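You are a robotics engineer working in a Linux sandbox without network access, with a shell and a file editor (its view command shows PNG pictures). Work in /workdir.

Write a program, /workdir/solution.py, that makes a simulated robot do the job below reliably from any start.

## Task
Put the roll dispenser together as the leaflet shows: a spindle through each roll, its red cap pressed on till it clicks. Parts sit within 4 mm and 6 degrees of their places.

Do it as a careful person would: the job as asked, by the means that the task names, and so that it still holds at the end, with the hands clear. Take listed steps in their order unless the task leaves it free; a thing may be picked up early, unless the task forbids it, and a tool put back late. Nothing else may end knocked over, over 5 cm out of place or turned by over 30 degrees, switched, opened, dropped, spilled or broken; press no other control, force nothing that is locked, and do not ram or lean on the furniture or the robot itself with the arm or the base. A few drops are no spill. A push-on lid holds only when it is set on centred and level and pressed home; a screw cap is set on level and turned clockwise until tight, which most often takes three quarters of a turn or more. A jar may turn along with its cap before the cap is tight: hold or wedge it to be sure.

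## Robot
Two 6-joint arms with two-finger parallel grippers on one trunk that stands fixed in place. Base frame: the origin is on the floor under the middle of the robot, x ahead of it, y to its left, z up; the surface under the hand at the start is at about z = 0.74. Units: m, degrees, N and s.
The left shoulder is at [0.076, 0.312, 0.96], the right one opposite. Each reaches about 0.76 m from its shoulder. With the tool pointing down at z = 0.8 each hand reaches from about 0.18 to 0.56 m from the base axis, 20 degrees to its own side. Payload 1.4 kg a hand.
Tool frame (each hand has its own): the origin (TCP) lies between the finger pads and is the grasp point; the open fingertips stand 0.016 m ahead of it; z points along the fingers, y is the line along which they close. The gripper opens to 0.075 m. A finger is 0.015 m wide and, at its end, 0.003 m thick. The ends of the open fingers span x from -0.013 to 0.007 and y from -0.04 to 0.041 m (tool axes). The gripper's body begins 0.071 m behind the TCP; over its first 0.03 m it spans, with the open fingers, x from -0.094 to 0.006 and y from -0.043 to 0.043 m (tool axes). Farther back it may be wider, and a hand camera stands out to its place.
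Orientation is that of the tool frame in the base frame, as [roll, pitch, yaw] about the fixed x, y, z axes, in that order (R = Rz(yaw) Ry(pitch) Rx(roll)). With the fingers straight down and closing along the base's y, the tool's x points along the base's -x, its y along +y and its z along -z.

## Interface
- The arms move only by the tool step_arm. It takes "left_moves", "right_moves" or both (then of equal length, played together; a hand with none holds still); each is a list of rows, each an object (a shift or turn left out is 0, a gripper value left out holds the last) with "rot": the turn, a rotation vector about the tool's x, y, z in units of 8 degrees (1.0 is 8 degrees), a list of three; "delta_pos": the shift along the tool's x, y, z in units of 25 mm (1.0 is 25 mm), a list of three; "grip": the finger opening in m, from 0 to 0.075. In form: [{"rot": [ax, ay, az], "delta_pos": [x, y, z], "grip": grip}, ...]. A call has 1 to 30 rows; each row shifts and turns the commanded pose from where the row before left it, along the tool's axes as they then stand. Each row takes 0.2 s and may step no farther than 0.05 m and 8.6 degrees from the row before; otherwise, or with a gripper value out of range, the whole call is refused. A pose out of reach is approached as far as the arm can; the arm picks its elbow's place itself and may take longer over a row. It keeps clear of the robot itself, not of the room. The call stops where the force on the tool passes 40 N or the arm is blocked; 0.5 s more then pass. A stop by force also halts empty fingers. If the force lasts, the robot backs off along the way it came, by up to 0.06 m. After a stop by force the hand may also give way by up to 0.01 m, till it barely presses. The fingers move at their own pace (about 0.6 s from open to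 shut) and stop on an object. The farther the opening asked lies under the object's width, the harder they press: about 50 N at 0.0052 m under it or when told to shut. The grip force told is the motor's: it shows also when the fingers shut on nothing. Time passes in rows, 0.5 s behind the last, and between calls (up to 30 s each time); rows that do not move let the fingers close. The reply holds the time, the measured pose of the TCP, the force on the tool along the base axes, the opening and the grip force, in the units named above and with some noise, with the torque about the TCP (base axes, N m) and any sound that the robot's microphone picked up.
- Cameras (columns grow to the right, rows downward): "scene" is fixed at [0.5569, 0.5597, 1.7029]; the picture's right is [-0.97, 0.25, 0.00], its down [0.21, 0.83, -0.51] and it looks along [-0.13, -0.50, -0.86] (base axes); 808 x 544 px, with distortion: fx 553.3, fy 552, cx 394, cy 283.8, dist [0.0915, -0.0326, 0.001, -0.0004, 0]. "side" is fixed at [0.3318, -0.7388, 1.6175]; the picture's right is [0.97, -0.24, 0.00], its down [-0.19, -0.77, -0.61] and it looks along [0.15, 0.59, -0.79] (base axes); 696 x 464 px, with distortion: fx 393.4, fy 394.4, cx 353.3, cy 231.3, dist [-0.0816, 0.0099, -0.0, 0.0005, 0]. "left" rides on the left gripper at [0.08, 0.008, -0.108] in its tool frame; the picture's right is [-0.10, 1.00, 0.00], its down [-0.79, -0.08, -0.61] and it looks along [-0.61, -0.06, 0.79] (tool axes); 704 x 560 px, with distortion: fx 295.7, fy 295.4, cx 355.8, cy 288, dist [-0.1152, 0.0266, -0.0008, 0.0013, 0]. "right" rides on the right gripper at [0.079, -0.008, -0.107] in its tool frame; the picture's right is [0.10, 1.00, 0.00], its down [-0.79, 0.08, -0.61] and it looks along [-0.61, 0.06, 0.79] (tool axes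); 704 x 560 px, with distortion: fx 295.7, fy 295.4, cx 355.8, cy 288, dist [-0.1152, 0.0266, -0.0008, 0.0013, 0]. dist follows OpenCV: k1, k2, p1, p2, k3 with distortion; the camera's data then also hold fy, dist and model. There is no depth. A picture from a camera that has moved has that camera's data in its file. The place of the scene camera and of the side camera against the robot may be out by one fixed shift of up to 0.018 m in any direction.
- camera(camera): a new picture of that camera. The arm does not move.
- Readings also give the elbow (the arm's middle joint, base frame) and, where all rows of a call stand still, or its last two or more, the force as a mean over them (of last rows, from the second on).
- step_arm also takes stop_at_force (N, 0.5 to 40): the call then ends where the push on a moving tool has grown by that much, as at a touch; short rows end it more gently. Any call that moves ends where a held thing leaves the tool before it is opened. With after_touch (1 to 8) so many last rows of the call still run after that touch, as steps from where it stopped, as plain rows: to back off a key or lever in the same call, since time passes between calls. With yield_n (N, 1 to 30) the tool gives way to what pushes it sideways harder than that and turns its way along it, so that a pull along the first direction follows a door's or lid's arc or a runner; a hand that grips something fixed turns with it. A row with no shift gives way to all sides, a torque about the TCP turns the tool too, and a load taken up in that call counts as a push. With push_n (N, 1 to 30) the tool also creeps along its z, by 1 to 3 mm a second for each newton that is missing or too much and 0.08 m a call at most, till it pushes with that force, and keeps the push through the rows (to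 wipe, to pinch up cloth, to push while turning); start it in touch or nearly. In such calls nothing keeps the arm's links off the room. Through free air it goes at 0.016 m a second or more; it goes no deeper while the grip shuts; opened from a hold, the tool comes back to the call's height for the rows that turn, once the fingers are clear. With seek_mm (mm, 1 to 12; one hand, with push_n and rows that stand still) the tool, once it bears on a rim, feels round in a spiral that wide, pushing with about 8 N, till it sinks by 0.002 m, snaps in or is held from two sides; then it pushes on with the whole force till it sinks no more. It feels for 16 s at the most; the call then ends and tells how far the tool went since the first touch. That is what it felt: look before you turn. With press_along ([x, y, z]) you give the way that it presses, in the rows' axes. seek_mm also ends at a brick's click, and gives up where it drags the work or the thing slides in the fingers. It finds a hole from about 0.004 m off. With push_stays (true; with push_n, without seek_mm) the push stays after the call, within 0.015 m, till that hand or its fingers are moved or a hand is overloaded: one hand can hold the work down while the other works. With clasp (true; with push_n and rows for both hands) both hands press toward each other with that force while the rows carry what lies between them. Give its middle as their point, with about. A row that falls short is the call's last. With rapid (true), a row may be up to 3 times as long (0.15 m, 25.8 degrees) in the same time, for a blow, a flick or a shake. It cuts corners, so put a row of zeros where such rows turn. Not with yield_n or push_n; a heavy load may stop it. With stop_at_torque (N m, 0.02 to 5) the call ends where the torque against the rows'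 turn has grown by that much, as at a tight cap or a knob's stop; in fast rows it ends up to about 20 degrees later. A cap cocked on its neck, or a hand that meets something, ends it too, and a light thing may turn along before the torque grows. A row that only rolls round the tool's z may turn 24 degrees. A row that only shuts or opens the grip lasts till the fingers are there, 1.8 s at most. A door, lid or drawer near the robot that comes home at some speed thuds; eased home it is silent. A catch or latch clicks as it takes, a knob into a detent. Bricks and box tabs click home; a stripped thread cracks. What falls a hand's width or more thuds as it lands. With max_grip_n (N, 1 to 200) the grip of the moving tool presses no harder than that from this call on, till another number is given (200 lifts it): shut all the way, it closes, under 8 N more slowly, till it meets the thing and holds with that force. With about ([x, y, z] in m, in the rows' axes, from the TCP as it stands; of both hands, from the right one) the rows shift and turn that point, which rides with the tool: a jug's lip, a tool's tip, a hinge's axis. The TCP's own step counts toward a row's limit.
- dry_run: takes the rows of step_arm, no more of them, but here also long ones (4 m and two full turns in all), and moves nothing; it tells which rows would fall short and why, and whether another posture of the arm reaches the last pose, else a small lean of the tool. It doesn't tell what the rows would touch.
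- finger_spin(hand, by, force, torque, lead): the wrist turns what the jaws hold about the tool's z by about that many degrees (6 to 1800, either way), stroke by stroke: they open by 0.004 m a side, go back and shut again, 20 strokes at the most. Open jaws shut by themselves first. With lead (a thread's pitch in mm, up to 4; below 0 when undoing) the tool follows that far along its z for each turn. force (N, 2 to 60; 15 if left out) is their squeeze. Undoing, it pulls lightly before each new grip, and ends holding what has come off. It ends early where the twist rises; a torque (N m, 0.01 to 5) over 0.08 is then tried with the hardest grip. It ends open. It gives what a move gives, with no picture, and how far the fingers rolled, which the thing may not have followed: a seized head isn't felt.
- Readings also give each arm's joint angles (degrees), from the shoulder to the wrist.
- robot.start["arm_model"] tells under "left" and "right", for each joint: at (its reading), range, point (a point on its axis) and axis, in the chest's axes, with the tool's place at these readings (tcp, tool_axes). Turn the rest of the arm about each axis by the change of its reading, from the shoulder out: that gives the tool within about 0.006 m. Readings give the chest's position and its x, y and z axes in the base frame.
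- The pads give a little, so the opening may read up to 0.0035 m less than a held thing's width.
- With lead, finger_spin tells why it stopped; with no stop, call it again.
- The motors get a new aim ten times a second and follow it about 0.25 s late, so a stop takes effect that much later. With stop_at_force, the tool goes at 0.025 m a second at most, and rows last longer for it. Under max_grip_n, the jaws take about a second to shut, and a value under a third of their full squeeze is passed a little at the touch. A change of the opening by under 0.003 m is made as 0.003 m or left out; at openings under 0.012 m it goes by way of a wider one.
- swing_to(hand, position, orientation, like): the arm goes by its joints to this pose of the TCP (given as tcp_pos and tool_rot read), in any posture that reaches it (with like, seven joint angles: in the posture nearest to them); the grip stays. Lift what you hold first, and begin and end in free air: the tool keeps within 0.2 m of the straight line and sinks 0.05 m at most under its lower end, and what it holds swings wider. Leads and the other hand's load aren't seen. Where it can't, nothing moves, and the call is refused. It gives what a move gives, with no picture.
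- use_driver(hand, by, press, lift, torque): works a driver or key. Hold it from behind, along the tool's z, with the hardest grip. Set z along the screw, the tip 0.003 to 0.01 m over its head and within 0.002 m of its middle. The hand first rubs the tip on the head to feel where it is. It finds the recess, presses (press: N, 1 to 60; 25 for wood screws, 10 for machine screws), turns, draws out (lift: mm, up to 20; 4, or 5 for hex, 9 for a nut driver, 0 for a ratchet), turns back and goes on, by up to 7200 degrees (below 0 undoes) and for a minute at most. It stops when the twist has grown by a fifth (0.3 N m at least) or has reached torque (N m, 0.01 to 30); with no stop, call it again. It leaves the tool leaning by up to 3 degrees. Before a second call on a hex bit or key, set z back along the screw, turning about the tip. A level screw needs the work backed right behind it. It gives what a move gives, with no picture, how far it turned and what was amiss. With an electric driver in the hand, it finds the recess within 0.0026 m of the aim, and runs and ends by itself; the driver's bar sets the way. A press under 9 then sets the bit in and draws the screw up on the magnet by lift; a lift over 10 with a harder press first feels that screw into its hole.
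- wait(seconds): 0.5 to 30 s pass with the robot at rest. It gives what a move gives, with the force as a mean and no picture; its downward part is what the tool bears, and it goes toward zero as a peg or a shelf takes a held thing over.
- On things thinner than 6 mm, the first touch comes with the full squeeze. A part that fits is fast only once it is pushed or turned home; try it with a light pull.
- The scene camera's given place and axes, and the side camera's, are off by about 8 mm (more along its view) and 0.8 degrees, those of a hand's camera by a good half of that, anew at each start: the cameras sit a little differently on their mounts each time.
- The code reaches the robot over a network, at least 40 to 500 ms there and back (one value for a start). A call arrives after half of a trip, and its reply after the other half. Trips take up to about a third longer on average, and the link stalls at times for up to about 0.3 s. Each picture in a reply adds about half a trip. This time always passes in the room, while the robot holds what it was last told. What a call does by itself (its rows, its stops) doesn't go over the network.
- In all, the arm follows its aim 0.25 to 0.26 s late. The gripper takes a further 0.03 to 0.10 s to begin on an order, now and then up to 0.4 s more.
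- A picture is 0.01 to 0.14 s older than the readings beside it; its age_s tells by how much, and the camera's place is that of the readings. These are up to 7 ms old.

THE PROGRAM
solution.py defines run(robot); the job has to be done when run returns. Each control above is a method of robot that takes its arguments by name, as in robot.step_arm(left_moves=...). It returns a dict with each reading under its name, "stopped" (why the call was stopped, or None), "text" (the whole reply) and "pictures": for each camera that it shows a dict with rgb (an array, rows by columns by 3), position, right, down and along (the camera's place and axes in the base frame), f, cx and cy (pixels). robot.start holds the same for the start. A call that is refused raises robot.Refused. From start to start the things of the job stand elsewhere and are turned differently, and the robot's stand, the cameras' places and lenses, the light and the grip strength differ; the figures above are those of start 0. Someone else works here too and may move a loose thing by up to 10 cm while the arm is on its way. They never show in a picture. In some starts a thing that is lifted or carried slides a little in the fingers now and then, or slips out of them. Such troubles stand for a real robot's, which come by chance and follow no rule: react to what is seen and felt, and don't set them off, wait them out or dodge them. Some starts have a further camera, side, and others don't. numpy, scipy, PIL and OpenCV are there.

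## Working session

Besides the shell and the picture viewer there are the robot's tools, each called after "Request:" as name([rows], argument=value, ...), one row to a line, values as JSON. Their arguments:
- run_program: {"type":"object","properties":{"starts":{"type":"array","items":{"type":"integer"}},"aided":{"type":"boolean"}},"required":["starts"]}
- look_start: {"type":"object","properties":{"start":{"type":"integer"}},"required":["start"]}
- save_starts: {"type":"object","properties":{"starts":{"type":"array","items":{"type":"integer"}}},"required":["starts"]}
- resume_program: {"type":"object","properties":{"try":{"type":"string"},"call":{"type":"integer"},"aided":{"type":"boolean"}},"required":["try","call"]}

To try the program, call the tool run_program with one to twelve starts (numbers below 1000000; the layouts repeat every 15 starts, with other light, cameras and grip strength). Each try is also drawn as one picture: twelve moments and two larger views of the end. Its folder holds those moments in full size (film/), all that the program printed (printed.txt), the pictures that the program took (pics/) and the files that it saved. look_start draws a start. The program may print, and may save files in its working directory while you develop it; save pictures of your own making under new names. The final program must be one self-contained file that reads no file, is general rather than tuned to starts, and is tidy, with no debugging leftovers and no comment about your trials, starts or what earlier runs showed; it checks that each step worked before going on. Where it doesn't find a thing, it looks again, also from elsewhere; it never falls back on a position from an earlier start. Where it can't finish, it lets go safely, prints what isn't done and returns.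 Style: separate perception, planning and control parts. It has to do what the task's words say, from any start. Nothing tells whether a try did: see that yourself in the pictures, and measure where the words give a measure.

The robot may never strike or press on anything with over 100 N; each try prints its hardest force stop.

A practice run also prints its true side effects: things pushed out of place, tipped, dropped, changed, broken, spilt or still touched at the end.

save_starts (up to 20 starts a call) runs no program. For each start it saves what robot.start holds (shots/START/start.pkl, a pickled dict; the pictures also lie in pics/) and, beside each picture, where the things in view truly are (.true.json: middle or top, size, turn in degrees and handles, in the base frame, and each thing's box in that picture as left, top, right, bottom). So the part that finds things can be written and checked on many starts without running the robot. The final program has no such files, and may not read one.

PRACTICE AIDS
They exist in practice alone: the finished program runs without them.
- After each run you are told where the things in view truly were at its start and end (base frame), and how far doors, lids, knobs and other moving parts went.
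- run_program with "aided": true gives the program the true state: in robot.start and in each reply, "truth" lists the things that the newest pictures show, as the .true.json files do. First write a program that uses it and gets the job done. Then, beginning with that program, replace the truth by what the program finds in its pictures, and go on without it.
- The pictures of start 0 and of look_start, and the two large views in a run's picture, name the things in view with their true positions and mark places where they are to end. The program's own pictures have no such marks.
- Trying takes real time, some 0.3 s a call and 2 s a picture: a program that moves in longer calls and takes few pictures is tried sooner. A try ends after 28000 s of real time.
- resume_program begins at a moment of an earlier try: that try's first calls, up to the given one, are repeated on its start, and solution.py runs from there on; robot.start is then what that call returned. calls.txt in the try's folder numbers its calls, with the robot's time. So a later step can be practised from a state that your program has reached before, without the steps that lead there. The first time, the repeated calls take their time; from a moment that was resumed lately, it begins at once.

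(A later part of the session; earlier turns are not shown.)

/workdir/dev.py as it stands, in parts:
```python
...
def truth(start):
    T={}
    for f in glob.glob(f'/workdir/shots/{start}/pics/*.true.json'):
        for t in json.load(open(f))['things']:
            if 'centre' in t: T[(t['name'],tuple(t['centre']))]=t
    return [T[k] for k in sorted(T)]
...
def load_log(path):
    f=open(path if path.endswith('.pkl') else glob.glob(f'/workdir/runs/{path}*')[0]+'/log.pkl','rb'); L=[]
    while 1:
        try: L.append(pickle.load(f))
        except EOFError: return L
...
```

```bash
cd /workdir; cat src/i_arms.py src/x_dev.py src/x_e1.py src/x_e2.py src/x_e3.py; cat dev.py top.py t1.py
```

```text
# ======================================================================================
# Control
# ======================================================================================
class Trouble(Exception):
    """A step didn't work; the message says what was seen or felt."""


class Arms:
    """Moves the tools to where they truly are to be, and keeps the belief's readings fresh.

    The joints are springs: under a load, each motor's aim leads its joint by some angle.
    """
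    ROW_TIME, ROW_TURN, ROW_SHIFT = 0.2, 8 * DEG, 0.025

    def __init__(self, robot, belief):
        self.robot, self.belief = robot, belief
        self.take(robot.start)
        self.aim = dict(belief.read_joints)

    def take(self, reply):
        self.reply = reply
        for hand in HANDS:
            self.belief.set_reading(hand, self.reading(hand))
            self.belief.opening[hand] = reply[f'{hand}_width']

    def reading(self, hand):
        R = Rotation.from_euler('xyz', self.reply[f'{hand}_tool_rot'], degrees=True).as_matrix()
        return pose(self.reply[f'{hand}_tcp_pos'], R)

    def lead(self, hand):
        return self.aim[hand] - self.belief.read_joints[hand]

    def aims(self, hand, joints, speed, lead=None):
        """The motors' aims, row by row, that go through these true joint angles and end with this lead."""
        way = np.vstack([self.belief.joints(hand), *joints]) - self.belief.local[f'joints {hand}']
        way = np.vstack([way[0], *(joint_line(a, b, 2 * DEG) for a, b in zip(way, way[1:]))])
        way += np.linspace(self.lead(hand), self.lead(hand) if lead is None else lead, len(way))
        way = np.clip(way, JOINT_LOW + (0, 0, ELBOW_KINK, 0, 0, 0), JOINT_HIGH)
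        poses = [chain(q)[0] for q in way]
        twists = np.array([twist_between(a, b) for a, b in zip(poses, poses[1:])])
        shares = np.maximum(norm(twists[:, :3], axis=1) / (speed * self.ROW_TIME),
                            norm(twists[:, 3:], axis=1) / (self.ROW_TURN * min(1, speed / 0.15)))
        clock = np.r_[0, np.cumsum(shares + 1e-9)]
        ticks = np.linspace(0, clock[-1], int(clock[-1]) + 2)[1:]
        return list(np.transpose([np.interp(ticks, clock, q) for q in way.T]))

    def rows(self, hand, aims):
        poses = [chain(q)[0] for q in [self.aim[hand], *aims]]
        steps = [inverse(a) @ b for a, b in zip(poses, poses[1:])]
        return [{'rot': list(turn_vector(step[:3, :3]) / self.ROW_TURN),
                 'delta_pos': list(step[:3, 3] / self.ROW_SHIFT)} for step in steps]

    def play(self, aims, grips=None, **options):
        """Moves one hand or both through their aims; returns why they were stopped, if they were."""
        count = max(map(len, aims.values()))
        aims = {hand: own + own[-1:] * (count - len(own)) for hand, own in aims.items()}
        for first in range(0, count, 30):
            moves = {f'{hand}_moves': self.rows(hand, own[first:first + 30]) for hand, own in aims.items()}
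            for hand, opening in (grips or {}).items():
                moves[f'{hand}_moves'][0]['grip'] = opening
            self.take(self.robot.step_arm(**moves, **options))
            for hand, own in aims.items():
                self.aim[hand] = self.belief.read_joints[hand] if self.reply['stopped'] else own[:first + 30][-1]
            if self.reply['stopped']:
                break
        return self.reply['stopped']

    def joints_for(self, hand, tools):
        joints, room = self.belief.joints_for(hand, tools)
        if np.min(room) < -1.5 * DEG:
            raise Trouble(f'the {hand} hand cannot reach there')
        return joints

    def travel(self, hand, tool, opening=None, speed=0.22):
        """Goes through the air to the tool's pose, over whatever stands in the way."""
        way = plan_way(self.belief, hand, self.joints_for(hand, tool), max(self.belief.opening[hand], opening or 0))
        if way is None:
            raise Trouble(f'the {hand} hand has no clear way')
        empty = not self.belief.children(hand)
        if self.play({hand: self.aims(hand, way, speed, np.zeros(6) if empty else None)}, opening and {hand: opening}):
            raise Trouble(f'the {hand} hand was stopped on its way: {self.reply["stopped"]}')
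        if empty and np.abs(self.lead(hand)).max() > 1.2 * DEG:
            self.aim[hand] = self.belief.read_joints[hand]

    def line(self, hand, *tools, speed=0.08, lead=None, **options):
        """Goes along straight lines through the poses."""
        corners = [self.belief.pose(hand), *tools]
        poses = [T for a, b in zip(corners, corners[1:]) for T in line_of_poses(a, b, 0.01)]
        return self.play({hand: self.aims(hand, self.joints_for(hand, poses), speed, lead)}, **options)

    def miss(self, hand, tool, points=((0, 0, 0),)):
        """How far the worst of these points of the tool's frame is from where the pose would have it."""
        return norm(apply(self.belief.pose(hand), points) - apply(tool, points), axis=1).max()

    def settle(self, hand, tool, tolerance=1.5 * MM, points=((0, 0, 0),)):
        """Works off what the soft joints fall short by."""
        for _ in range(3):
            if self.miss(hand, tool, points) > tolerance:
                self.line(hand, tool)

    def grip(self, hand, opening, force=200):
        self.play({hand: [self.aim[hand]]}, {hand: opening}, max_grip_n=force)
        return self.belief.opening[hand]
import pickle, time, os
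np.set_printoptions(precision=1, suppress=True, linewidth=200)
TW = np.array([MM]*3+[DEG]*3)
KIND={'dispenser frame':['frame'],'spindle rest':['rest'],'food bag refill':['green roll'],'cling film refill':['white roll'],'baking paper refill':['brown roll'],'guide bar':['bar'],'spindle':list(SPINDLES),'end cap':list(CAPS)}
class Recorder:
    def __init__(self, robot):
        self.robot, self.start, self.Refused, self.calls = robot, robot.start, robot.Refused, 0
        self.file = open('log.pkl', 'wb'); pickle.dump(('start', {}, robot.start), self.file); self.truth = robot.start.get('truth')
    def __getattr__(self, name):
        def call(**kw):
            r = getattr(self.robot, name)(**kw); self.calls += 1
            pickle.dump((name, kw, r), self.file); self.file.flush()
            if name == 'camera': self.truth = r.get('truth')
            return r
        return call
def compare(B, TR, names=THINGS):
    out = []
    for n in names:
        if not B.knows(n): out.append(n+':-'); continue
        T = B.pose(n); c = [t for t in TR or [] if n in KIND.get(t['name'], [])]
        if not c: continue
        t = min(c, key=lambda t: norm(t['centre'][:2]-T[:2, 3])); yaw = t['yaw']-(90 if n in SPINDLES+CAPS else 0)
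        d = (apply(T, (0, 0, .029 if n == 'frame' else .012 if n == 'rest' else 0))-t['centre'])/MM
        out.append('%s:%d,%d,%d/%d' % (n.replace('spindle ', 's').replace(' roll', '').replace('ap ', ''), *d.round(), wrap(heading(T)/DEG-yaw, 180 if n in ROLLS+('bar', 'rest') else 360)))
    return ' '.join(out)
class Lab:
    def __init__(self, robot, saved=None):
        self.robot = Recorder(robot)
        self.B = Belief(); self.E = Eyes(self.B)
        if saved:
            b, e, *aim = pickle.load(open(saved, 'rb')); self.B.__dict__.update(b); self.E.__dict__.update(e)
        self.A = Arms(self.robot, self.B)
        if saved and aim: self.A.aim = aim[0]
    def state(self):
        return {k: v for k, v in self.B.__dict__.items() if k != 'shapes'}, {k: v for k, v in self.E.__dict__.items() if k != 'belief'}, self.A.aim
    def save(self, tag):
        pickle.dump(self.state(), open(tag+'.pkl', 'wb'))
        print('SAVED', tag, 'after call', self.robot.calls, 't', self.A.reply['time'])
    def begin(self):
        for c in ('scene', 'side', 'right', 'left'):
            self.E.see(c, self.robot.start['pictures'][c], self.A.reading(c) if c in HANDS else None)
        print('start', compare(self.B, self.robot.truth))
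    def look(self, c, names=None):
        p = self.robot.camera(camera=c)['pictures'][c]
        pickle.dump(self.state(), open('pre%d.pkl' % self.robot.calls, 'wb'))
        seen = self.E.see(c, p, self.A.reading(c) if c in HANDS else None)
        print('  look', c, self.robot.calls, compare(self.B, self.robot.truth, names or sorted(seen)), '' if names is None else [n for n in names if n not in seen] or '')
        return seen
    def true(self, *kinds):
        for t in self.robot.truth or []:
            if any(k in t['name'] for k in kinds): print('    true', t['name'], t['centre'], t['yaw'], t['tilt'], t['foot_top_z'])
    def say(self, tag, h, goal=None):
        r = self.A.reply
        print(tag, h, 't%.1f' % r['time'], 'F', r[h+'_wrist_force'], 'M', r[h+'_ft_torque'], 'w%.1f' % (r[h+'_width']/MM), r[h+'_finger_force'], '' if goal is None else twist_between(goal, self.B.pose(h))/TW, r['stopped'] or '', *[(k, r[k]) for k in r if not k.startswith(('left_', 'right_', 'chest')) and 'joints allow' not in k and k not in ('time', 'text', 'stopped', 'pictures', 'truth', 'arm_model')])
def run(robot):
    L = Lab(robot); B, A = L.B, L.A
    L.begin()
    for h in HANDS:
        s = SIDE[h]
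        for p, R in (((0.36, 0.36*s, 0.95), tool_turn(0, 10*DEG)), ((0.40, 0.12*s, 0.93), tool_turn(-25*s*DEG, 20*DEG, 50*s*DEG))):
            if h == 'left' and p[1] < .2: A.travel('right', pose((0.27, -0.4, 0.97), TOOL_DOWN))
            A.travel(h, pose(p, R)); L.look(h)
        if h == 'left': A.travel(h, pose((0.27, 0.4, 0.97), TOOL_DOWN))
    L.save('survey')
    h = 'right'
    G = pose((.109, -0.003, .040), turn(EZ*np.pi/2)) @ grasp_pose(0, -25*DEG, 0, 0)
    A.travel(h, backed(B.pose('frame') @ G, .07), 0.03); L.look(h)
    A.line(h, backed(B.pose('frame') @ G, .045)); A.settle(h, backed(B.pose('frame') @ G, .045)); L.look(h)
    T = B.pose('frame') @ G
    A.line(h, T, speed=.05); L.say('down', h, T); A.settle(h, T); L.say('settled', h, T)
    L.save('atframe')
    A.grip(h, 0.0); L.say('shut', h, T)
    B.hang('frame', h, spread(1.5, 2))
    A.line(h, shifted(T, EZ*.03), speed=.04); L.say('lift', h, shifted(T, EZ*.03))
    L.look('scene', ['frame']); L.true('frame')
    A.line(h, shifted(T, EZ*.06), speed=.04); L.say('lift', h, shifted(T, EZ*.06))
    L.look(h, ['frame']); L.true('frame'); L.look('side', ['frame'])
    print('frame in hand', twist_between(inverse(G), B.local['frame'])/TW)
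    T = flat_pose(.41, .03, TABLE, -90*DEG) @ G
    A.line(h, shifted(T, EZ*.06)); L.say('over', h, shifted(T, EZ*.06)); L.look(h, ['frame']); L.true('frame')
    A.line(h, T, speed=.04); L.say('put', h, T)
    A.grip(h, .03); L.say('open', h, T)
    F = B.pose('frame'); B.put('frame', None, flat_pose(*F[:2, 3], TABLE, heading(F)), lying(4, 3))
    A.line(h, backed(T, .08)); L.look(h); L.true('frame')
    L.save('moved')
PARK = {h: pose((0.27, 0.42*SIDE[h], 0.97), TOOL_DOWN) for h in HANDS}
HALF = spun(EZ*np.pi)
def grabbed(B, name, h, cov):
    T = inverse(B.pose(h)) @ B.pose(name)
    x = unit(T[:3, 0]*(1, 0, 1)); y = EY*np.sign(T[1, 1])
    B.put(name, h, pose(T[:3, 3]*(1, 0, 1), np.c_[x, y, np.cross(x, y)]), cov)
def roll_ends(B, k):
    S = B.pose('frame') @ pose((0, CRADLES[k], AXIS_HEIGHT))
    return round_station([[T, shifted(T, EZ*.055)] for T in (S, S @ HALF)], .053, (ROLLS[k],))
def do_roll(L, k):
    B, A = L.B, L.A; n = ROLLS[k]
    G, C = grasps_of(range(-60, 61, 15), range(-45, 46, 9), .006, lambda a: (a/30)**2, lambda p: (p/30)**2)
    def pick_end(): return round_station([[levelled(B.pose(n))]], .058, (n,), lifts=(0, 3, 6, 9))
    t = time.time(); ch = choose_grasp(B, HANDS, G, C, [pick_end(), roll_ends(B, k)])
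    h = ch.hand; g = ch.grasp
    print(n, h, 'cost %.1f' % ch.cost, g[:3, 3]/MM, g[:3, 2], ch.picks, 'plan %.1fs' % (time.time()-t))
    T = pick_end().places[ch.picks[0], 0] @ g
    A.travel(h, backed(T, HOVER), .058); L.look(h, [n])
    T = pick_end().places[ch.picks[0], 0] @ g
    A.line(h, backed(T, .03), T); L.say('down', h, T); A.settle(h, T, 2*MM)
    A.grip(h, 0, 20); L.say('shut', h, T)
    grabbed(B, n, h, spread((1.5, .5, 1.5), (1, 2, .7))); before = B.local[n]
    A.line(h, shifted(backed(T, .03), EZ*.04)); L.say('lift', h); print('   lead', A.lead(h)/DEG)
    L.look(h, [n]); print('   in hand', twist_between(before, B.local[n])/TW); L.true('refill')
    def place():
        g = upright_grasp(B.local[n]); end = roll_ends(B, k)
        ch = choose_grasp(B, [h], g[None], np.zeros(1), [end], True)
        return end.places[ch.picks[0]] @ g
    P = place()
    A.travel(h, P[1]); L.look(h, [n, 'frame'])
    P = place()
    A.line(h, shifted(P[0], EZ*.05)); A.settle(h, shifted(P[0], EZ*.05)); L.say('over', h, shifted(P[0], EZ*.05))
    A.line(h, shifted(P[0], EZ*.008), speed=.05); L.say('near', h, shifted(P[0], EZ*.008))
    A.line(h, shifted(P[0], EZ*-.001), speed=.05); L.say('in', h, P[0])
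    A.grip(h, .053); L.say('open', h, P[0])
    B.put(n, 'frame', pose((0, CRADLES[k], AXIS_HEIGHT)), spread((3, 1, 1), .7))
    A.line(h, backed(P[0], .03), backed(P[0], .08), lead=np.zeros(6)); L.look(h, [n, 'frame']); L.true('refill', 'frame')
    print('   in frame', twist_between(pose((0, CRADLES[k], AXIS_HEIGHT)), B.local[n])/TW)
    return h
def run(robot):
    L = Lab(robot, '/workdir/runs/005_start7/moved.pkl'); B, A = L.B, L.A
    A.travel('right', PARK['right'], OPEN); L.look('right'); L.look('scene')
    for k in range(3):
        h = do_roll(L, k); L.save('roll%d' % k)
    A.travel(h, PARK[h], OPEN); L.look('scene'); L.save('rolls')
    try: spindle_test(L)
    except Trouble as e: print('TROUBLE', e)
def spindle_test(L):
    B, A = L.B, L.A; h = 'right'
    n = min([s for s in SPINDLES if B.knows(s)], key=lambda s: B.pose(s)[0, 3])
    g = grasp_pose(.122, 15*DEG, 0, .003)
    A.travel(h, backed(levelled(B.pose(n)) @ g, HOVER), .044); L.look(h)
    T = levelled(B.pose(n)) @ g
    A.line(h, backed(T, .03), T); L.say('down', h, T); A.settle(h, T, 1.5*MM); L.save('atspindle')
    A.grip(h, 0); L.say('shut', h, T)
    grabbed(B, n, h, spread((1.5, .5, 1.5), (1, 2, .7))); before = B.local[n]
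    B.loosen(n, twist_carry(before[:3, 3]) @ spread(0, (0, 4, 0)) @ twist_carry(before[:3, 3]).T)
    A.line(h, shifted(T, EZ*.06), speed=.05); L.say('lift', h, shifted(T, EZ*.06)); print('   lead', A.lead(h)/DEG)
    for c in (h, 'scene', h):
        L.look(c, [n]); print('   in hand', twist_between(before, B.local[n])/TW); L.true('spindle')
        A.take(L.robot.wait(seconds=2))
    L.save('holding')
PARK = {h: pose((0.27, 0.42*SIDE[h], 0.97), TOOL_DOWN) for h in HANDS}
HALF = spun(EZ*np.pi)
def grabbed(B, name, h, cov):
    T = inverse(B.pose(h)) @ B.pose(name)
    x = unit(T[:3, 0]*(1, 0, 1)); y = EY*np.sign(T[1, 1])
    B.put(name, h, pose(T[:3, 3]*(1, 0, 1), np.c_[x, y, np.cross(x, y)]), cov)
def roll_ends(B, k):
    S = B.pose('frame') @ pose((0, CRADLES[k], AXIS_HEIGHT))
    return round_station([[T, shifted(T, EZ*.055)] for T in (shifted(S, EZ*.002), shifted(S @ HALF, EZ*.002))], .053, (ROLLS[k],))
def do_roll(L, k):
    B, A = L.B, L.A; n = ROLLS[k]
    G, C = grasps_of(range(-60, 61, 15), range(-45, 46, 9), .008, lambda a: (a/30)**2, lambda p: (p/30)**2)
    def pick_end(): return round_station([[levelled(B.pose(n))]], .058, (n,), lifts=(0, 3, 6, 9))
    t = time.time(); ch = choose_grasp(B, HANDS, G, C, [pick_end(), roll_ends(B, k)])
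    h = ch.hand; g = ch.grasp
    print(n, h, 'cost %.1f' % ch.cost, g[:3, 3]/MM, g[:3, 2], ch.picks, 'plan %.1fs' % (time.time()-t))
    T = pick_end().places[ch.picks[0], 0] @ g
    A.travel(h, backed(T, HOVER), .058); L.look(h, [n])
    T = pick_end().places[ch.picks[0], 0] @ g
    A.line(h, backed(T, .03), T); L.say('down', h, T); A.settle(h, T, 2*MM)
    A.grip(h, 0, 20); L.say('shut', h, T)
    grabbed(B, n, h, spread((1.5, .5, 1.5), (1, 2, .7))); before = B.local[n]
    A.line(h, shifted(backed(T, .03), EZ*.04)); L.say('lift', h); print('   lead', A.lead(h)/DEG)
    L.look(h, [n]); print('   in hand', twist_between(before, B.local[n])/TW); L.true('refill')
    def place():
        g = upright_grasp(B.local[n]); end = roll_ends(B, k)
        ch = choose_grasp(B, [h], g[None], np.zeros(1), [end], True)
        return end.places[ch.picks[0]] @ g
    P = place()
    A.travel(h, P[1]); L.look(h, [n, 'frame'])
    P = place()
    A.line(h, shifted(P[0], EZ*.05)); A.settle(h, shifted(P[0], EZ*.05)); L.say('over', h, shifted(P[0], EZ*.05))
    A.line(h, shifted(P[0], EZ*.008), speed=.05); L.say('near', h, shifted(P[0], EZ*.008))
    A.line(h, shifted(P[0], EZ*-.002), speed=.05); L.say('in', h, P[0])
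    A.grip(h, .053); L.say('open', h, P[0])
    B.put(n, 'frame', pose((0, CRADLES[k], AXIS_HEIGHT)), spread((3, 1, 1), .7))
    A.line(h, backed(P[0], .03), backed(P[0], .08), lead=np.zeros(6)); L.look(h, [n, 'frame']); L.true('refill', 'frame')
    print('   in frame', twist_between(pose((0, CRADLES[k], AXIS_HEIGHT)), B.local[n])/TW)
    return h

K = np.array([200, 200, 200, 11, 11, 11.])
def spindle_at(B, k, s, dz): return B.pose('frame') @ pose((s+.133, CRADLES[k], .0355+dz))
def observer(B): return B.pose('frame') @ pose((-0.09, 0.0, 0.19)) @ HALF @ grasp_pose(0, 38*DEG, 1, 0)
def where(B, n): return inverse(B.pose('frame')) @ B.pose(n)
def tipsay(B, n, k):
    T = where(B, n); print('    tip', (apply(T, (-.133, 0, 0))-(0, CRADLES[k], .0355))/MM, 'knob', (apply(T, (.111, 0, 0))-(0, CRADLES[k], .0355))/MM, 'roll', (B.local[ROLLS[k]][:3, 3]-(0, CRADLES[k], .0355))/MM)
def do_spindle(L, n, k, pitch, many):
    B, A = L.B, L.A; h = 'right'
    g = grasp_pose(.122+pitch*.0001, pitch*DEG, 0, .005)
    A.travel(h, backed(levelled(B.pose(n)) @ g, HOVER), .044); L.look(h, [n])
    T = levelled(B.pose(n)) @ g
    A.line(h, backed(T, .03), T); L.say('down', h, T); A.settle(h, T, 1.5*MM)
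    A.grip(h, 0); L.say('shut', h, T)
    grabbed(B, n, h, spread((1.5, .5, 1.5), (1, 1, .7))); before = B.local[n]
    B.loosen(n, twist_carry(before[:3, 3]) @ spread(0, (0, 3, 0)) @ twist_carry(before[:3, 3]).T)
    A.line(h, shifted(T, EZ*.06), speed=.05); L.say('lift', h, shifted(T, EZ*.06)); print('   lead', A.lead(h)/DEG)
    L.look(h, [n]); print('   in hand', twist_between(before, B.local[n])/TW); L.true('spindle')
    L.save('hold%d' % k)
    tool = lambda s, dz: spindle_at(B, k, s, dz) @ upright_grasp(B.local[n])
    pts = [(0, 0, 0), apply(B.local[n], (-.133, 0, 0))]
    A.travel(h, tool(.112, .045)); L.look('left', [n, 'frame']); print('   in hand', twist_between(before, B.local[n])/TW); tipsay(B, n, k)
    A.line(h, tool(.109, .030)); A.settle(h, tool(.109, .030), 2*MM, pts); tipsay(B, n, k)
    A.line(h, tool(.108, .010), tool(.106, -.001), speed=.03); L.say('slot', h); tipsay(B, n, k)
    if many: L.look('left', [n, 'frame']); print('   in hand', twist_between(before, B.local[n])/TW); tipsay(B, n, k)
    A.line(h, tool(.09, 0), tool(.07, .001), speed=.03); L.say('enter', h); tipsay(B, n, k); print('   lead', A.lead(h)/DEG)
    A.line(h, tool(-.09, .002), speed=.07); L.say('through', h); tipsay(B, n, k); print('   lead', A.lead(h)/DEG)
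    L.save('through%d' % k)
    A.line(h, tool(-.12, .002), tool(-.131, .001), speed=.03); L.say('home', h); tipsay(B, n, k); print('   lead', A.lead(h)/DEG)
    L.look('left', [n, 'frame', ROLLS[k]]); tipsay(B, n, k); L.true('spindle', 'frame', 'refill')
    T = B.pose(h); A.grip(h, .042); L.say('open', h, T)
    B.put(n, 'frame', pose((where(B, n)[0, 3], CRADLES[k], .0355)), spread((3, 1, 1), .5))
    A.line(h, backed(T, .03), backed(T, .07), lead=np.zeros(6)); L.look(h, [n, 'frame']); tipsay(B, n, k); L.true('spindle')
    L.save('spindle%d' % k)
def jac(B, h, point):
    T, p, a = chain(B.joints(h)); S = B.pose('shoulder '+h)
    return np.cross(a @ S[:3, :3].T, point-apply(S, p))
def do_cap(L, n, sp, k, pitch):
    B, A = L.B, L.A; h = 'left'; o = 'right'
    if B.pose(n)[1, 0] > 0: B.local[n] = B.local[n] @ HALF
    g = grasp_pose(-.002, -pitch*DEG, 1, .006)
    A.travel(h, backed(levelled(B.pose(n)) @ g, .05), .044); L.look(h, [n])
    T = levelled(B.pose(n)) @ g
    A.line(h, backed(T, .025), T, speed=.05); L.say('down', h, T); A.settle(h, T, 1.5*MM)
    A.grip(h, 0); L.say('shut', h, T)
    grabbed(B, n, h, spread((1.5, .5, 1.5), (1, 2, 1.5))); before = B.local[n]
    A.line(h, shifted(T, EZ*.07)); L.look(h, [n]); print('   in hand', twist_between(before, B.local[n])/TW); L.true('cap')
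    Tk = levelled(B.pose(sp)) @ grasp_pose(.1255, pitch*DEG, 0, .005)
    A.travel(o, backed(Tk, .05), .042); A.line(o, Tk); A.settle(o, Tk); A.grip(o, 0); L.say('knob', o, Tk)
    tool = lambda x, dz=0: B.pose('frame') @ pose((x, CRADLES[k], .0355+dz)) @ upright_grasp(B.local[n])
    A.travel(h, tool(-.155, .03)); A.line(h, tool(-.152)); L.look(h, [n, sp, 'frame']); tipsay(B, sp, k)
    A.line(h, tool(-.148), speed=.03); A.settle(h, tool(-.148), 1*MM); L.say('lined', h, tool(-.148))
    L.save('lined%d' % k)
    for x in (-.140, -.133, -.128):
        A.line(h, tool(x), speed=.02); L.say('on', h, tool(x)); print('   lead', A.lead(h)/DEG, 'cap', where(B, n)[:3, 3]/MM)
    L.look(h, [n, sp, 'frame']); L.true('cap')
    L.save('on%d' % k)
    ax = B.pose('frame')[:3, 0]; base = {x: B.read_joints[x].copy() for x in HANDS}; T0 = {x: B.pose(x) for x in HANDS}
    J = {h: jac(B, h, B.pose(n)[:3, 3]) @ ax, o: -jac(B, o, B.pose(o)[:3, 3]) @ ax}
    for F in (5, 10, 15, 20, 25, 30):
        A.play({x: [(A.aim[x]+base[x]+J[x]*F/K)/2, base[x]+J[x]*F/K] for x in HANDS})
        print('F', F, 'cap', where(B, n)[:3, 3]/MM)
        for x in HANDS: L.say('  ', x, T0[x]); print('      lead', A.lead(x)/DEG, 'tau', J[x]*F)
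        if A.reply['stopped'] or 'click' in A.reply['text']: break
    L.look(h, [n, sp, 'frame']); L.true('cap', 'spindle', 'frame')
    A.play({x: list(np.linspace(A.aim[x], B.read_joints[x], 5)[1:]) for x in HANDS})
    for x in HANDS: L.say('relaxed', x, T0[x])
    B.put(n, 'frame', where(B, n), spread(3, 2))
    for x in HANDS:
        T = B.pose(x); A.grip(x, .042); A.line(x, backed(T, .05), lead=np.zeros(6))
    L.look(h, [n, sp, 'frame']); L.true('cap', 'spindle', 'frame', 'refill'); tipsay(B, sp, k); print('cap', where(B, n)[:3, 3]/MM)
    L.save('cap%d' % k)
def run(robot):
    L = Lab(robot, '/workdir/runs/006_start7/roll1.pkl'); B, A = L.B, L.A
    R = B.pose('rest'); R = R if R[1, 0] < 0 else R @ HALF
    for n, y in zip(SPINDLES, (-.06, 0, .06)): B.put(n, None, R @ pose((.011, y, .021)), spread((2, 2, .4), (.1, .1, 1)))
    do_roll(L, 2); L.save('rolls')
    A.travel('left', observer(B), OPEN)
    do_spindle(L, SPINDLES[0], 2, 25, True)
    do_spindle(L, SPINDLES[1], 1, 10, False)
    n = min([c for c in CAPS if B.knows(c)], key=lambda c: B.pose(c)[0, 3])
    do_cap(L, n, SPINDLES[0], 2, 33)
import pickle,json,glob,time,sys,os
for f in sorted(glob.glob('/workdir/src/[a-w]_*.py')): exec(compile(open(f).read(),f,'exec'))
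from mont import mont
np.set_printoptions(precision=2,suppress=True,linewidth=190)
def truth(start):
    T={}
    for f in glob.glob(f'/workdir/shots/{start}/pics/*.true.json'):
        for t in json.load(open(f))['things']:
            if 'centre' in t: T[(t['name'],tuple(t['centre']))]=t
    return [T[k] for k in sorted(T)]
def start_of(s): return pickle.load(open(f'/workdir/shots/{s}/start.pkl','rb'))
TW=np.array([MM]*3+[DEG]*3)
KIND={'dispenser frame':['frame'],'spindle rest':['rest'],'food bag refill':['green roll'],'cling film refill':['white roll'],'baking paper refill':['brown roll'],'guide bar':['bar'],'spindle':list(SPINDLES),'end cap':list(CAPS)}
def read_pose(r,h): return pose(r[h+'_tcp_pos'],Rotation.from_euler('xyz',r[h+'_tool_rot'],degrees=True).as_matrix())
def compare(B,TR):
    out=[]
    for n in THINGS:
        if not B.knows(n): out.append(n+':-'); continue
        T=B.pose(n); c=[t for t in TR if n in KIND.get(t['name'],[])]
        if not c: out.append('%s:(%.3f %.3f %.0f)'%(n,T[0,3],T[1,3],heading(T)/DEG)); continue
        t=min(c,key=lambda t:norm(t['centre'][:2]-T[:2,3])); yaw=t['yaw']-(90 if n in SPINDLES+CAPS else 0)
        out.append('%s:%d/%d'%(n.replace('spindle ','s').replace(' roll','').replace('ap ',''),norm(t['centre'][:2]-T[:2,3])/MM,wrap(heading(T)/DEG-yaw,180 if n in ROLLS+('bar','rest') else 360)))
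    return ' '.join(out)
def drawn(B,E,name,p,z=1,things=None,gain=1):
    v=View(p,E.table_tone.get(name)); cam='camera '+name; E.cover_robot(v,cam); im=np.clip(p['rgb'][:,:,::-1]*float(gain),0,255).astype(np.uint8); e=cv2.morphologyEx(v.open,cv2.MORPH_GRADIENT,np.ones((2,2),np.uint8))>0; im[e]=(0,200,200)
    im=cv2.resize(im,None,fx=z,fy=z,interpolation=cv2.INTER_CUBIC)
    for n in things or B.known():
        F=E.fitter(n,v,cam); T=B.relative(n,cam)[0]; ed=F.visible(T); u=v.project(apply(T,ed.point))
        for a,b in zip(u[v.shows(u)],ed.outward.any(1)[v.shows(u)]): cv2.circle(im,tuple(((a+.5)*z*16-8).astype(int).tolist()),10,(255,0,255) if b else (0,0,255),-1,shift=4)
    return im
def fresh(st,verbose=False):
    B=Belief(); E=Eyes(B)
    if verbose: E.note=lambda t,c,m,s: print('   ',t,c,m,None if s is None else '%d m%.2f c%.2f e%.0f sh%.2f'%s[3:8], '' if s is None or not B.knows(t) else 'surp %.1f'%B.surprise(t,c,s))
    for h in HANDS: B.set_reading(h,read_pose(st,h)); B.opening[h]=st[h+'_width']
    return B,E
def load_log(path):
    f=open(path if path.endswith('.pkl') else glob.glob(f'/workdir/runs/{path}*')[0]+'/log.pkl','rb'); L=[]
    while 1:
        try: L.append(pickle.load(f))
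        except EOFError: return L
def load_state(path):
    B=Belief(); E=Eyes(B); b,e=pickle.load(open(path,'rb'))[:2]; B.__dict__.update(b); E.__dict__.update(e); return B,E
exec(open('dev.py').read())
LEAF={}
def true_poses(TR):
    P={}; used={}
    for t in TR:
        names=KIND.get(t['name'])
        if not names: continue
        n=names[used.get(t['name'],0)]; used[t['name']]=used.get(t['name'],0)+1
        c=np.array(t['centre']); yaw=t['yaw']-(90 if n in SPINDLES+CAPS else 0)
        if n in('frame','rest'): c[2]=t['foot_top_z'][0]
        P[n]=flat_pose(*c,yaw*DEG)
    return P
SH=make_shapes()
COL={'frame':(230,230,230),'rest':(60,120,170),'green roll':(0,170,0),'white roll':(255,255,255),'brown roll':(40,90,160),'bar':(130,130,130),'leaflet':(200,220,220)}
def topview(P,title='',S=420,extra=()):
    im=np.full((int(.85*S),int(1.5*S),3),(120,90,60),np.uint8)
    px=lambda p:np.c_[(0.75-p[:,1])*S,(0.88-p[:,0])*S].astype(np.int32)
    for h in HANDS:
        c=px(shoulder(h)[None])[0].tolist()
        for r in (.48,.6): cv2.circle(im,c,int(r*S),(160,130,100),1)
    items=[(n,SH[n],T) for n,T in sorted(P.items(),key=lambda kv:(kv[0] not in('frame','rest'),kv[0] not in SPINDLES))]+list(extra)
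    for n,sh,T in items:
        for k,c in enumerate(sh.corners):
            col=COL.get(n,(0,0,220) if n in CAPS else (170,170,170) if k==0 else (20,20,20))
            h=cv2.convexHull(px(apply(T,c))); cv2.fillConvexPoly(im,h,col); cv2.polylines(im,[h],True,(60,60,60),1)
        if n=='frame': cv2.arrowedLine(im,*px(apply(T,[(0,-.09,0),(.1,-.09,0)])).tolist(),(0,0,255),2)
        if n in CAPS: cv2.line(im,*px(apply(T,[(0,0,0),(.03,0,0)])).tolist(),(0,255,255),1)
    cv2.putText(im,title,(5,20),0,.7,(0,255,255),2)
    return im
if __name__=='__main__':
    mont([topview(true_poses(truth(s)),str(s)) for s in range(15)],'v/a.png',3,1.0)
exec(open('dev.py').read())
ims=[]
for s in map(int,sys.argv[2:]):
    st=start_of(s); B,E=fresh(st,sys.argv[1]=='v'); tt=[]
    for c in ('scene','side','right','left'):
        t=time.time(); seen=E.see(c,st['pictures'][c],read_pose(st,c) if c in HANDS else None); tt.append('%.1fs/%d'%(time.time()-t,len(seen)))
        if c in('scene','left'): print(s,compare(B,truth(s)),*(tt if c=='left' else []))
    ims.append(drawn(B,E,'scene',st['pictures']['scene']))
mont(ims,'v/a.png',3,.75)
```

View /workdir/start0/pics/000_scene.png

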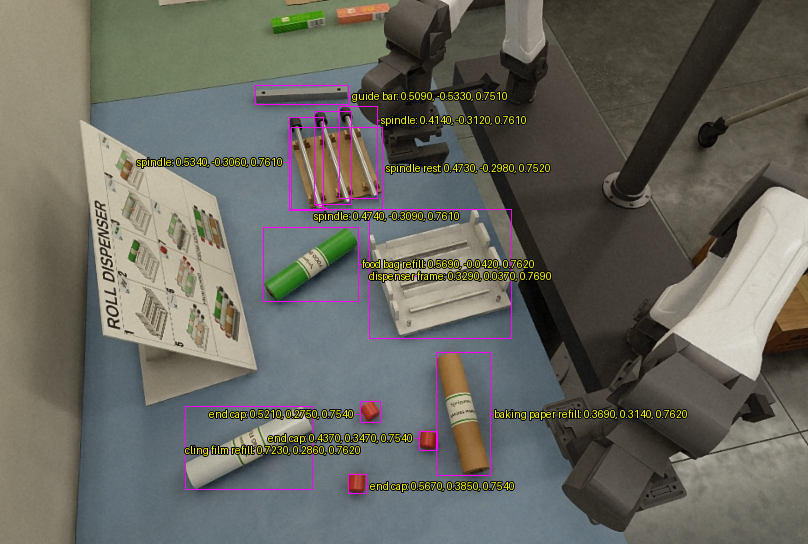

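```bash
cd /workdir; ls; ls shots | tr '\n' ' '; ls runs; ls runs/007_start7 | tr '\n' ' '; cat mont.py crop.py; python3 - <<'E'
exec(open('dev.py').read())
for t in truth(7): print({k:v for k,v in t.items() if k!='box'})
L=load_log('007')
for n,kw,r in L[1:]:
    if n=='step_arm': print(list(r.keys())); print(r['text'][:1500]); break
E
```

```text
build.py
crop.py
dev.py
finger.pkl
fit4b.pkl
mont.py
mount2.pkl
old
pics
runs
shots
solution.py
src
start0
t1.py
t2.py
t3.py
t4.py
t5.py
t6.py
t7.py
t8.py
top.py
v
0 1 10 11 12 13 14 2 3 4 5 6 7 8 9 002_start4
003_start4
004_start2
005_start7
006_start7
007_start7
calls.txt cap2.pkl film film.png hold1.pkl hold2.pkl lined2.pkl log.pkl on2.pkl pics pre10.pkl pre16.pkl pre19.pkl pre2.pkl pre24.pkl pre26.pkl pre30.pkl pre34.pkl pre37.pkl pre39.pkl pre43.pkl pre45.pkl pre54.pkl pre57.pkl pre59.pkl pre63.pkl pre70.pkl pre77.pkl pre8.pkl pre84.pkl pre90.pkl printed.txt rolls.pkl solution.py spindle1.pkl spindle2.pkl through1.pkl through2.pkl import sys,cv2,numpy as np,os
def mont(files,out,cols=2,scale=1.0):
    ims=[]
    for f in files:
        im=cv2.imread(f) if isinstance(f,str) else f
        if isinstance(f,str): cv2.putText(im,os.path.basename(f),(5,20),0,0.6,(0,255,255),2)
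        ims.append(cv2.resize(im,None,fx=scale,fy=scale,interpolation=cv2.INTER_AREA if scale<1 else cv2.INTER_CUBIC))
    h=max(i.shape[0] for i in ims); w=max(i.shape[1] for i in ims)
    rows=(len(ims)+cols-1)//cols
    M=np.zeros((rows*h,cols*w,3),np.uint8)
    for k,i in enumerate(ims):
        M[k//cols*h:k//cols*h+i.shape[0],k%cols*w:k%cols*w+i.shape[1]]=i
    cv2.imwrite(out,M)
if __name__=='__main__':
    mont(sys.argv[4:],sys.argv[1],int(sys.argv[2]),float(sys.argv[3]))
import sys,cv2,numpy as np
def crop(f,x0,y0,x1,y1,s,gain=True,grid=20):
    im=cv2.imread(f) if isinstance(f,str) else f
    c=im[y0:y1,x0:x1].astype(np.float32)
    if gain:
        lo,hi=np.percentile(c,[3,99.8]); c=np.clip((c-lo)/(hi-lo),0,1)**gain*255
    c=cv2.resize(c,None,fx=s,fy=s,interpolation=cv2.INTER_CUBIC).clip(0,255).astype(np.uint8)
    for x in range((x0//grid+1)*grid,x1,grid):
        X=int((x-x0+.5)*s); cv2.line(c,(X,0),(X,8),(0,0,255),1); cv2.putText(c,str(x),(X-12,20),0,0.4,(0,0,255),1)
        for y in range((y0//grid+1)*grid,y1,grid):
            cv2.circle(c,(X,int((y-y0+.5)*s)),1,(0,0,255),-1)
    for y in range((y0//grid+1)*grid,y1,grid):
        Y=int((y-y0+.5)*s); cv2.putText(c,str(y),(0,Y+4),0,0.4,(0,0,255),1)
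    return c
if __name__=='__main__':
    a=sys.argv
    cv2.imwrite(a[2],crop(a[1],*map(int,a[3:7]),float(a[7]),float(a[8]) if len(a)>8 else 1))
{'name': 'baking paper refill', 'centre': [0.553, 0.294, 0.762], 'size': [0.2, 0.044, 0.044], 'yaw': -73.0, 'tilt': 0, 'foot_top_z': [0.74, 0.784]}
{'name': 'cling film refill', 'centre': [0.713, 0.355, 0.762], 'size': [0.2, 0.044, 0.044], 'yaw': 105.0, 'tilt': 0, 'foot_top_z': [0.74, 0.784]}
{'name': 'dispenser frame', 'centre': [0.534, 0.027, 0.769], 'size': [0.226, 0.208, 0.058], 'yaw': -89.0, 'tilt': 0, 'foot_top_z': [0.74, 0.798]}
{'name': 'end cap', 'centre': [0.39, 0.435, 0.754], 'size': [0.028, 0.028, 0.024], 'yaw': -7.0, 'tilt': 90, 'foot_top_z': [0.738, 0.77]}
{'name': 'end cap', 'centre': [0.443, 0.444, 0.754], 'size': [0.028, 0.028, 0.024], 'yaw': 10.0, 'tilt': 90, 'foot_top_z': [0.738, 0.77]}
{'name': 'end cap', 'centre': [0.611, 0.448, 0.754], 'size': [0.028, 0.028, 0.024], 'yaw': 16.0, 'tilt': 90, 'foot_top_z': [0.738, 0.77]}
{'name': 'food bag refill', 'centre': [0.419, 0.291, 0.762], 'size': [0.2, 0.044, 0.044], 'yaw': -111.0, 'tilt': 0, 'foot_top_z': [0.74, 0.784]}
{'name': 'guide bar', 'centre': [0.426, -0.439, 0.751], 'size': [0.22, 0.02, 0.022], 'yaw': -4.0, 'tilt': 0, 'foot_top_z': [0.74, 0.762]}
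{'name': 'spindle', 'centre': [0.45, -0.252, 0.761], 'size': [0.028, 0.028, 0.266], 'yaw': 2.0, 'tilt': 90, 'foot_top_z': [0.746, 0.776]}
{'name': 'spindle', 'centre': [0.51, -0.25, 0.761], 'size': [0.028, 0.028, 0.266], 'yaw': 2.0, 'tilt': 90, 'foot_top_z': [0.746, 0.776]}
{'name': 'spindle', 'centre': [0.57, -0.248, 0.761], 'size': [0.028, 0.028, 0.266], 'yaw': 2.0, 'tilt': 90, 'foot_top_z': [0.746, 0.776]}
{'name': 'spindle rest', 'centre': [0.509, -0.239, 0.752], 'size': [0.2, 0.16, 0.024], 'yaw': -88.0, 'tilt': 0, 'foot_top_z': [0.74, 0.764]}
['stopped', 'text', 'time', 'left_tcp_pos', 'left_tool_rot', 'left_wrist_force', 'left_ft_torque', 'left_width', 'left_finger_force', 'left_joint angles', 'left_elbow', 'right_tcp_pos', 'right_tool_rot', 'right_wrist_force', 'right_ft_torque', 'right_width', 'right_finger_force', 'right_joint angles', 'right_elbow', "left joints allow a turn about the tool's z of", 'chest position', 'chest axes', 'truth', 'pictures']
time: 136.1
left_tcp_pos: [0.5525, 0.2913, 0.8345]
left_tool_rot: [177.6, -0.8, -76.1]
left_wrist_force: [4.3, 0.1, -0.7]
left_ft_torque: [-0.07, 0.01, 0.0]
left_width: 0.0578
left_finger_force: 0.0
left_joint angles: [-4.5, 57.2, 0.0, 53.2, 71.8, 88.8, 99.4]
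left_elbow: [0.301, 0.3191, 1.1028]
right_tcp_pos: [0.2687, -0.4214, 0.9744]
right_tool_rot: [179.7, 1.8, 178.4]
right_wrist_force: [-0.4, -0.3, -0.5]
right_ft_torque: [-0.01, 0.02, 0.0]
right_width: 0.0751
right_finger_force: 0.1
right_joint angles: [-26.5, 0.5, 0.0, 105.1, 72.9, 89.0, -24.9]
right_elbow: [0.0799, -0.3102, 1.2241]
left joints allow a turn about the tool's z of: [40.0, -10.0]
chest position: [0.0001, 0.0, 0.96]
chest axes: [[1.0, 0.0, 0.0], [0.0, 1.0, 0.0], [0.0, 0.0, 1.0]]
```

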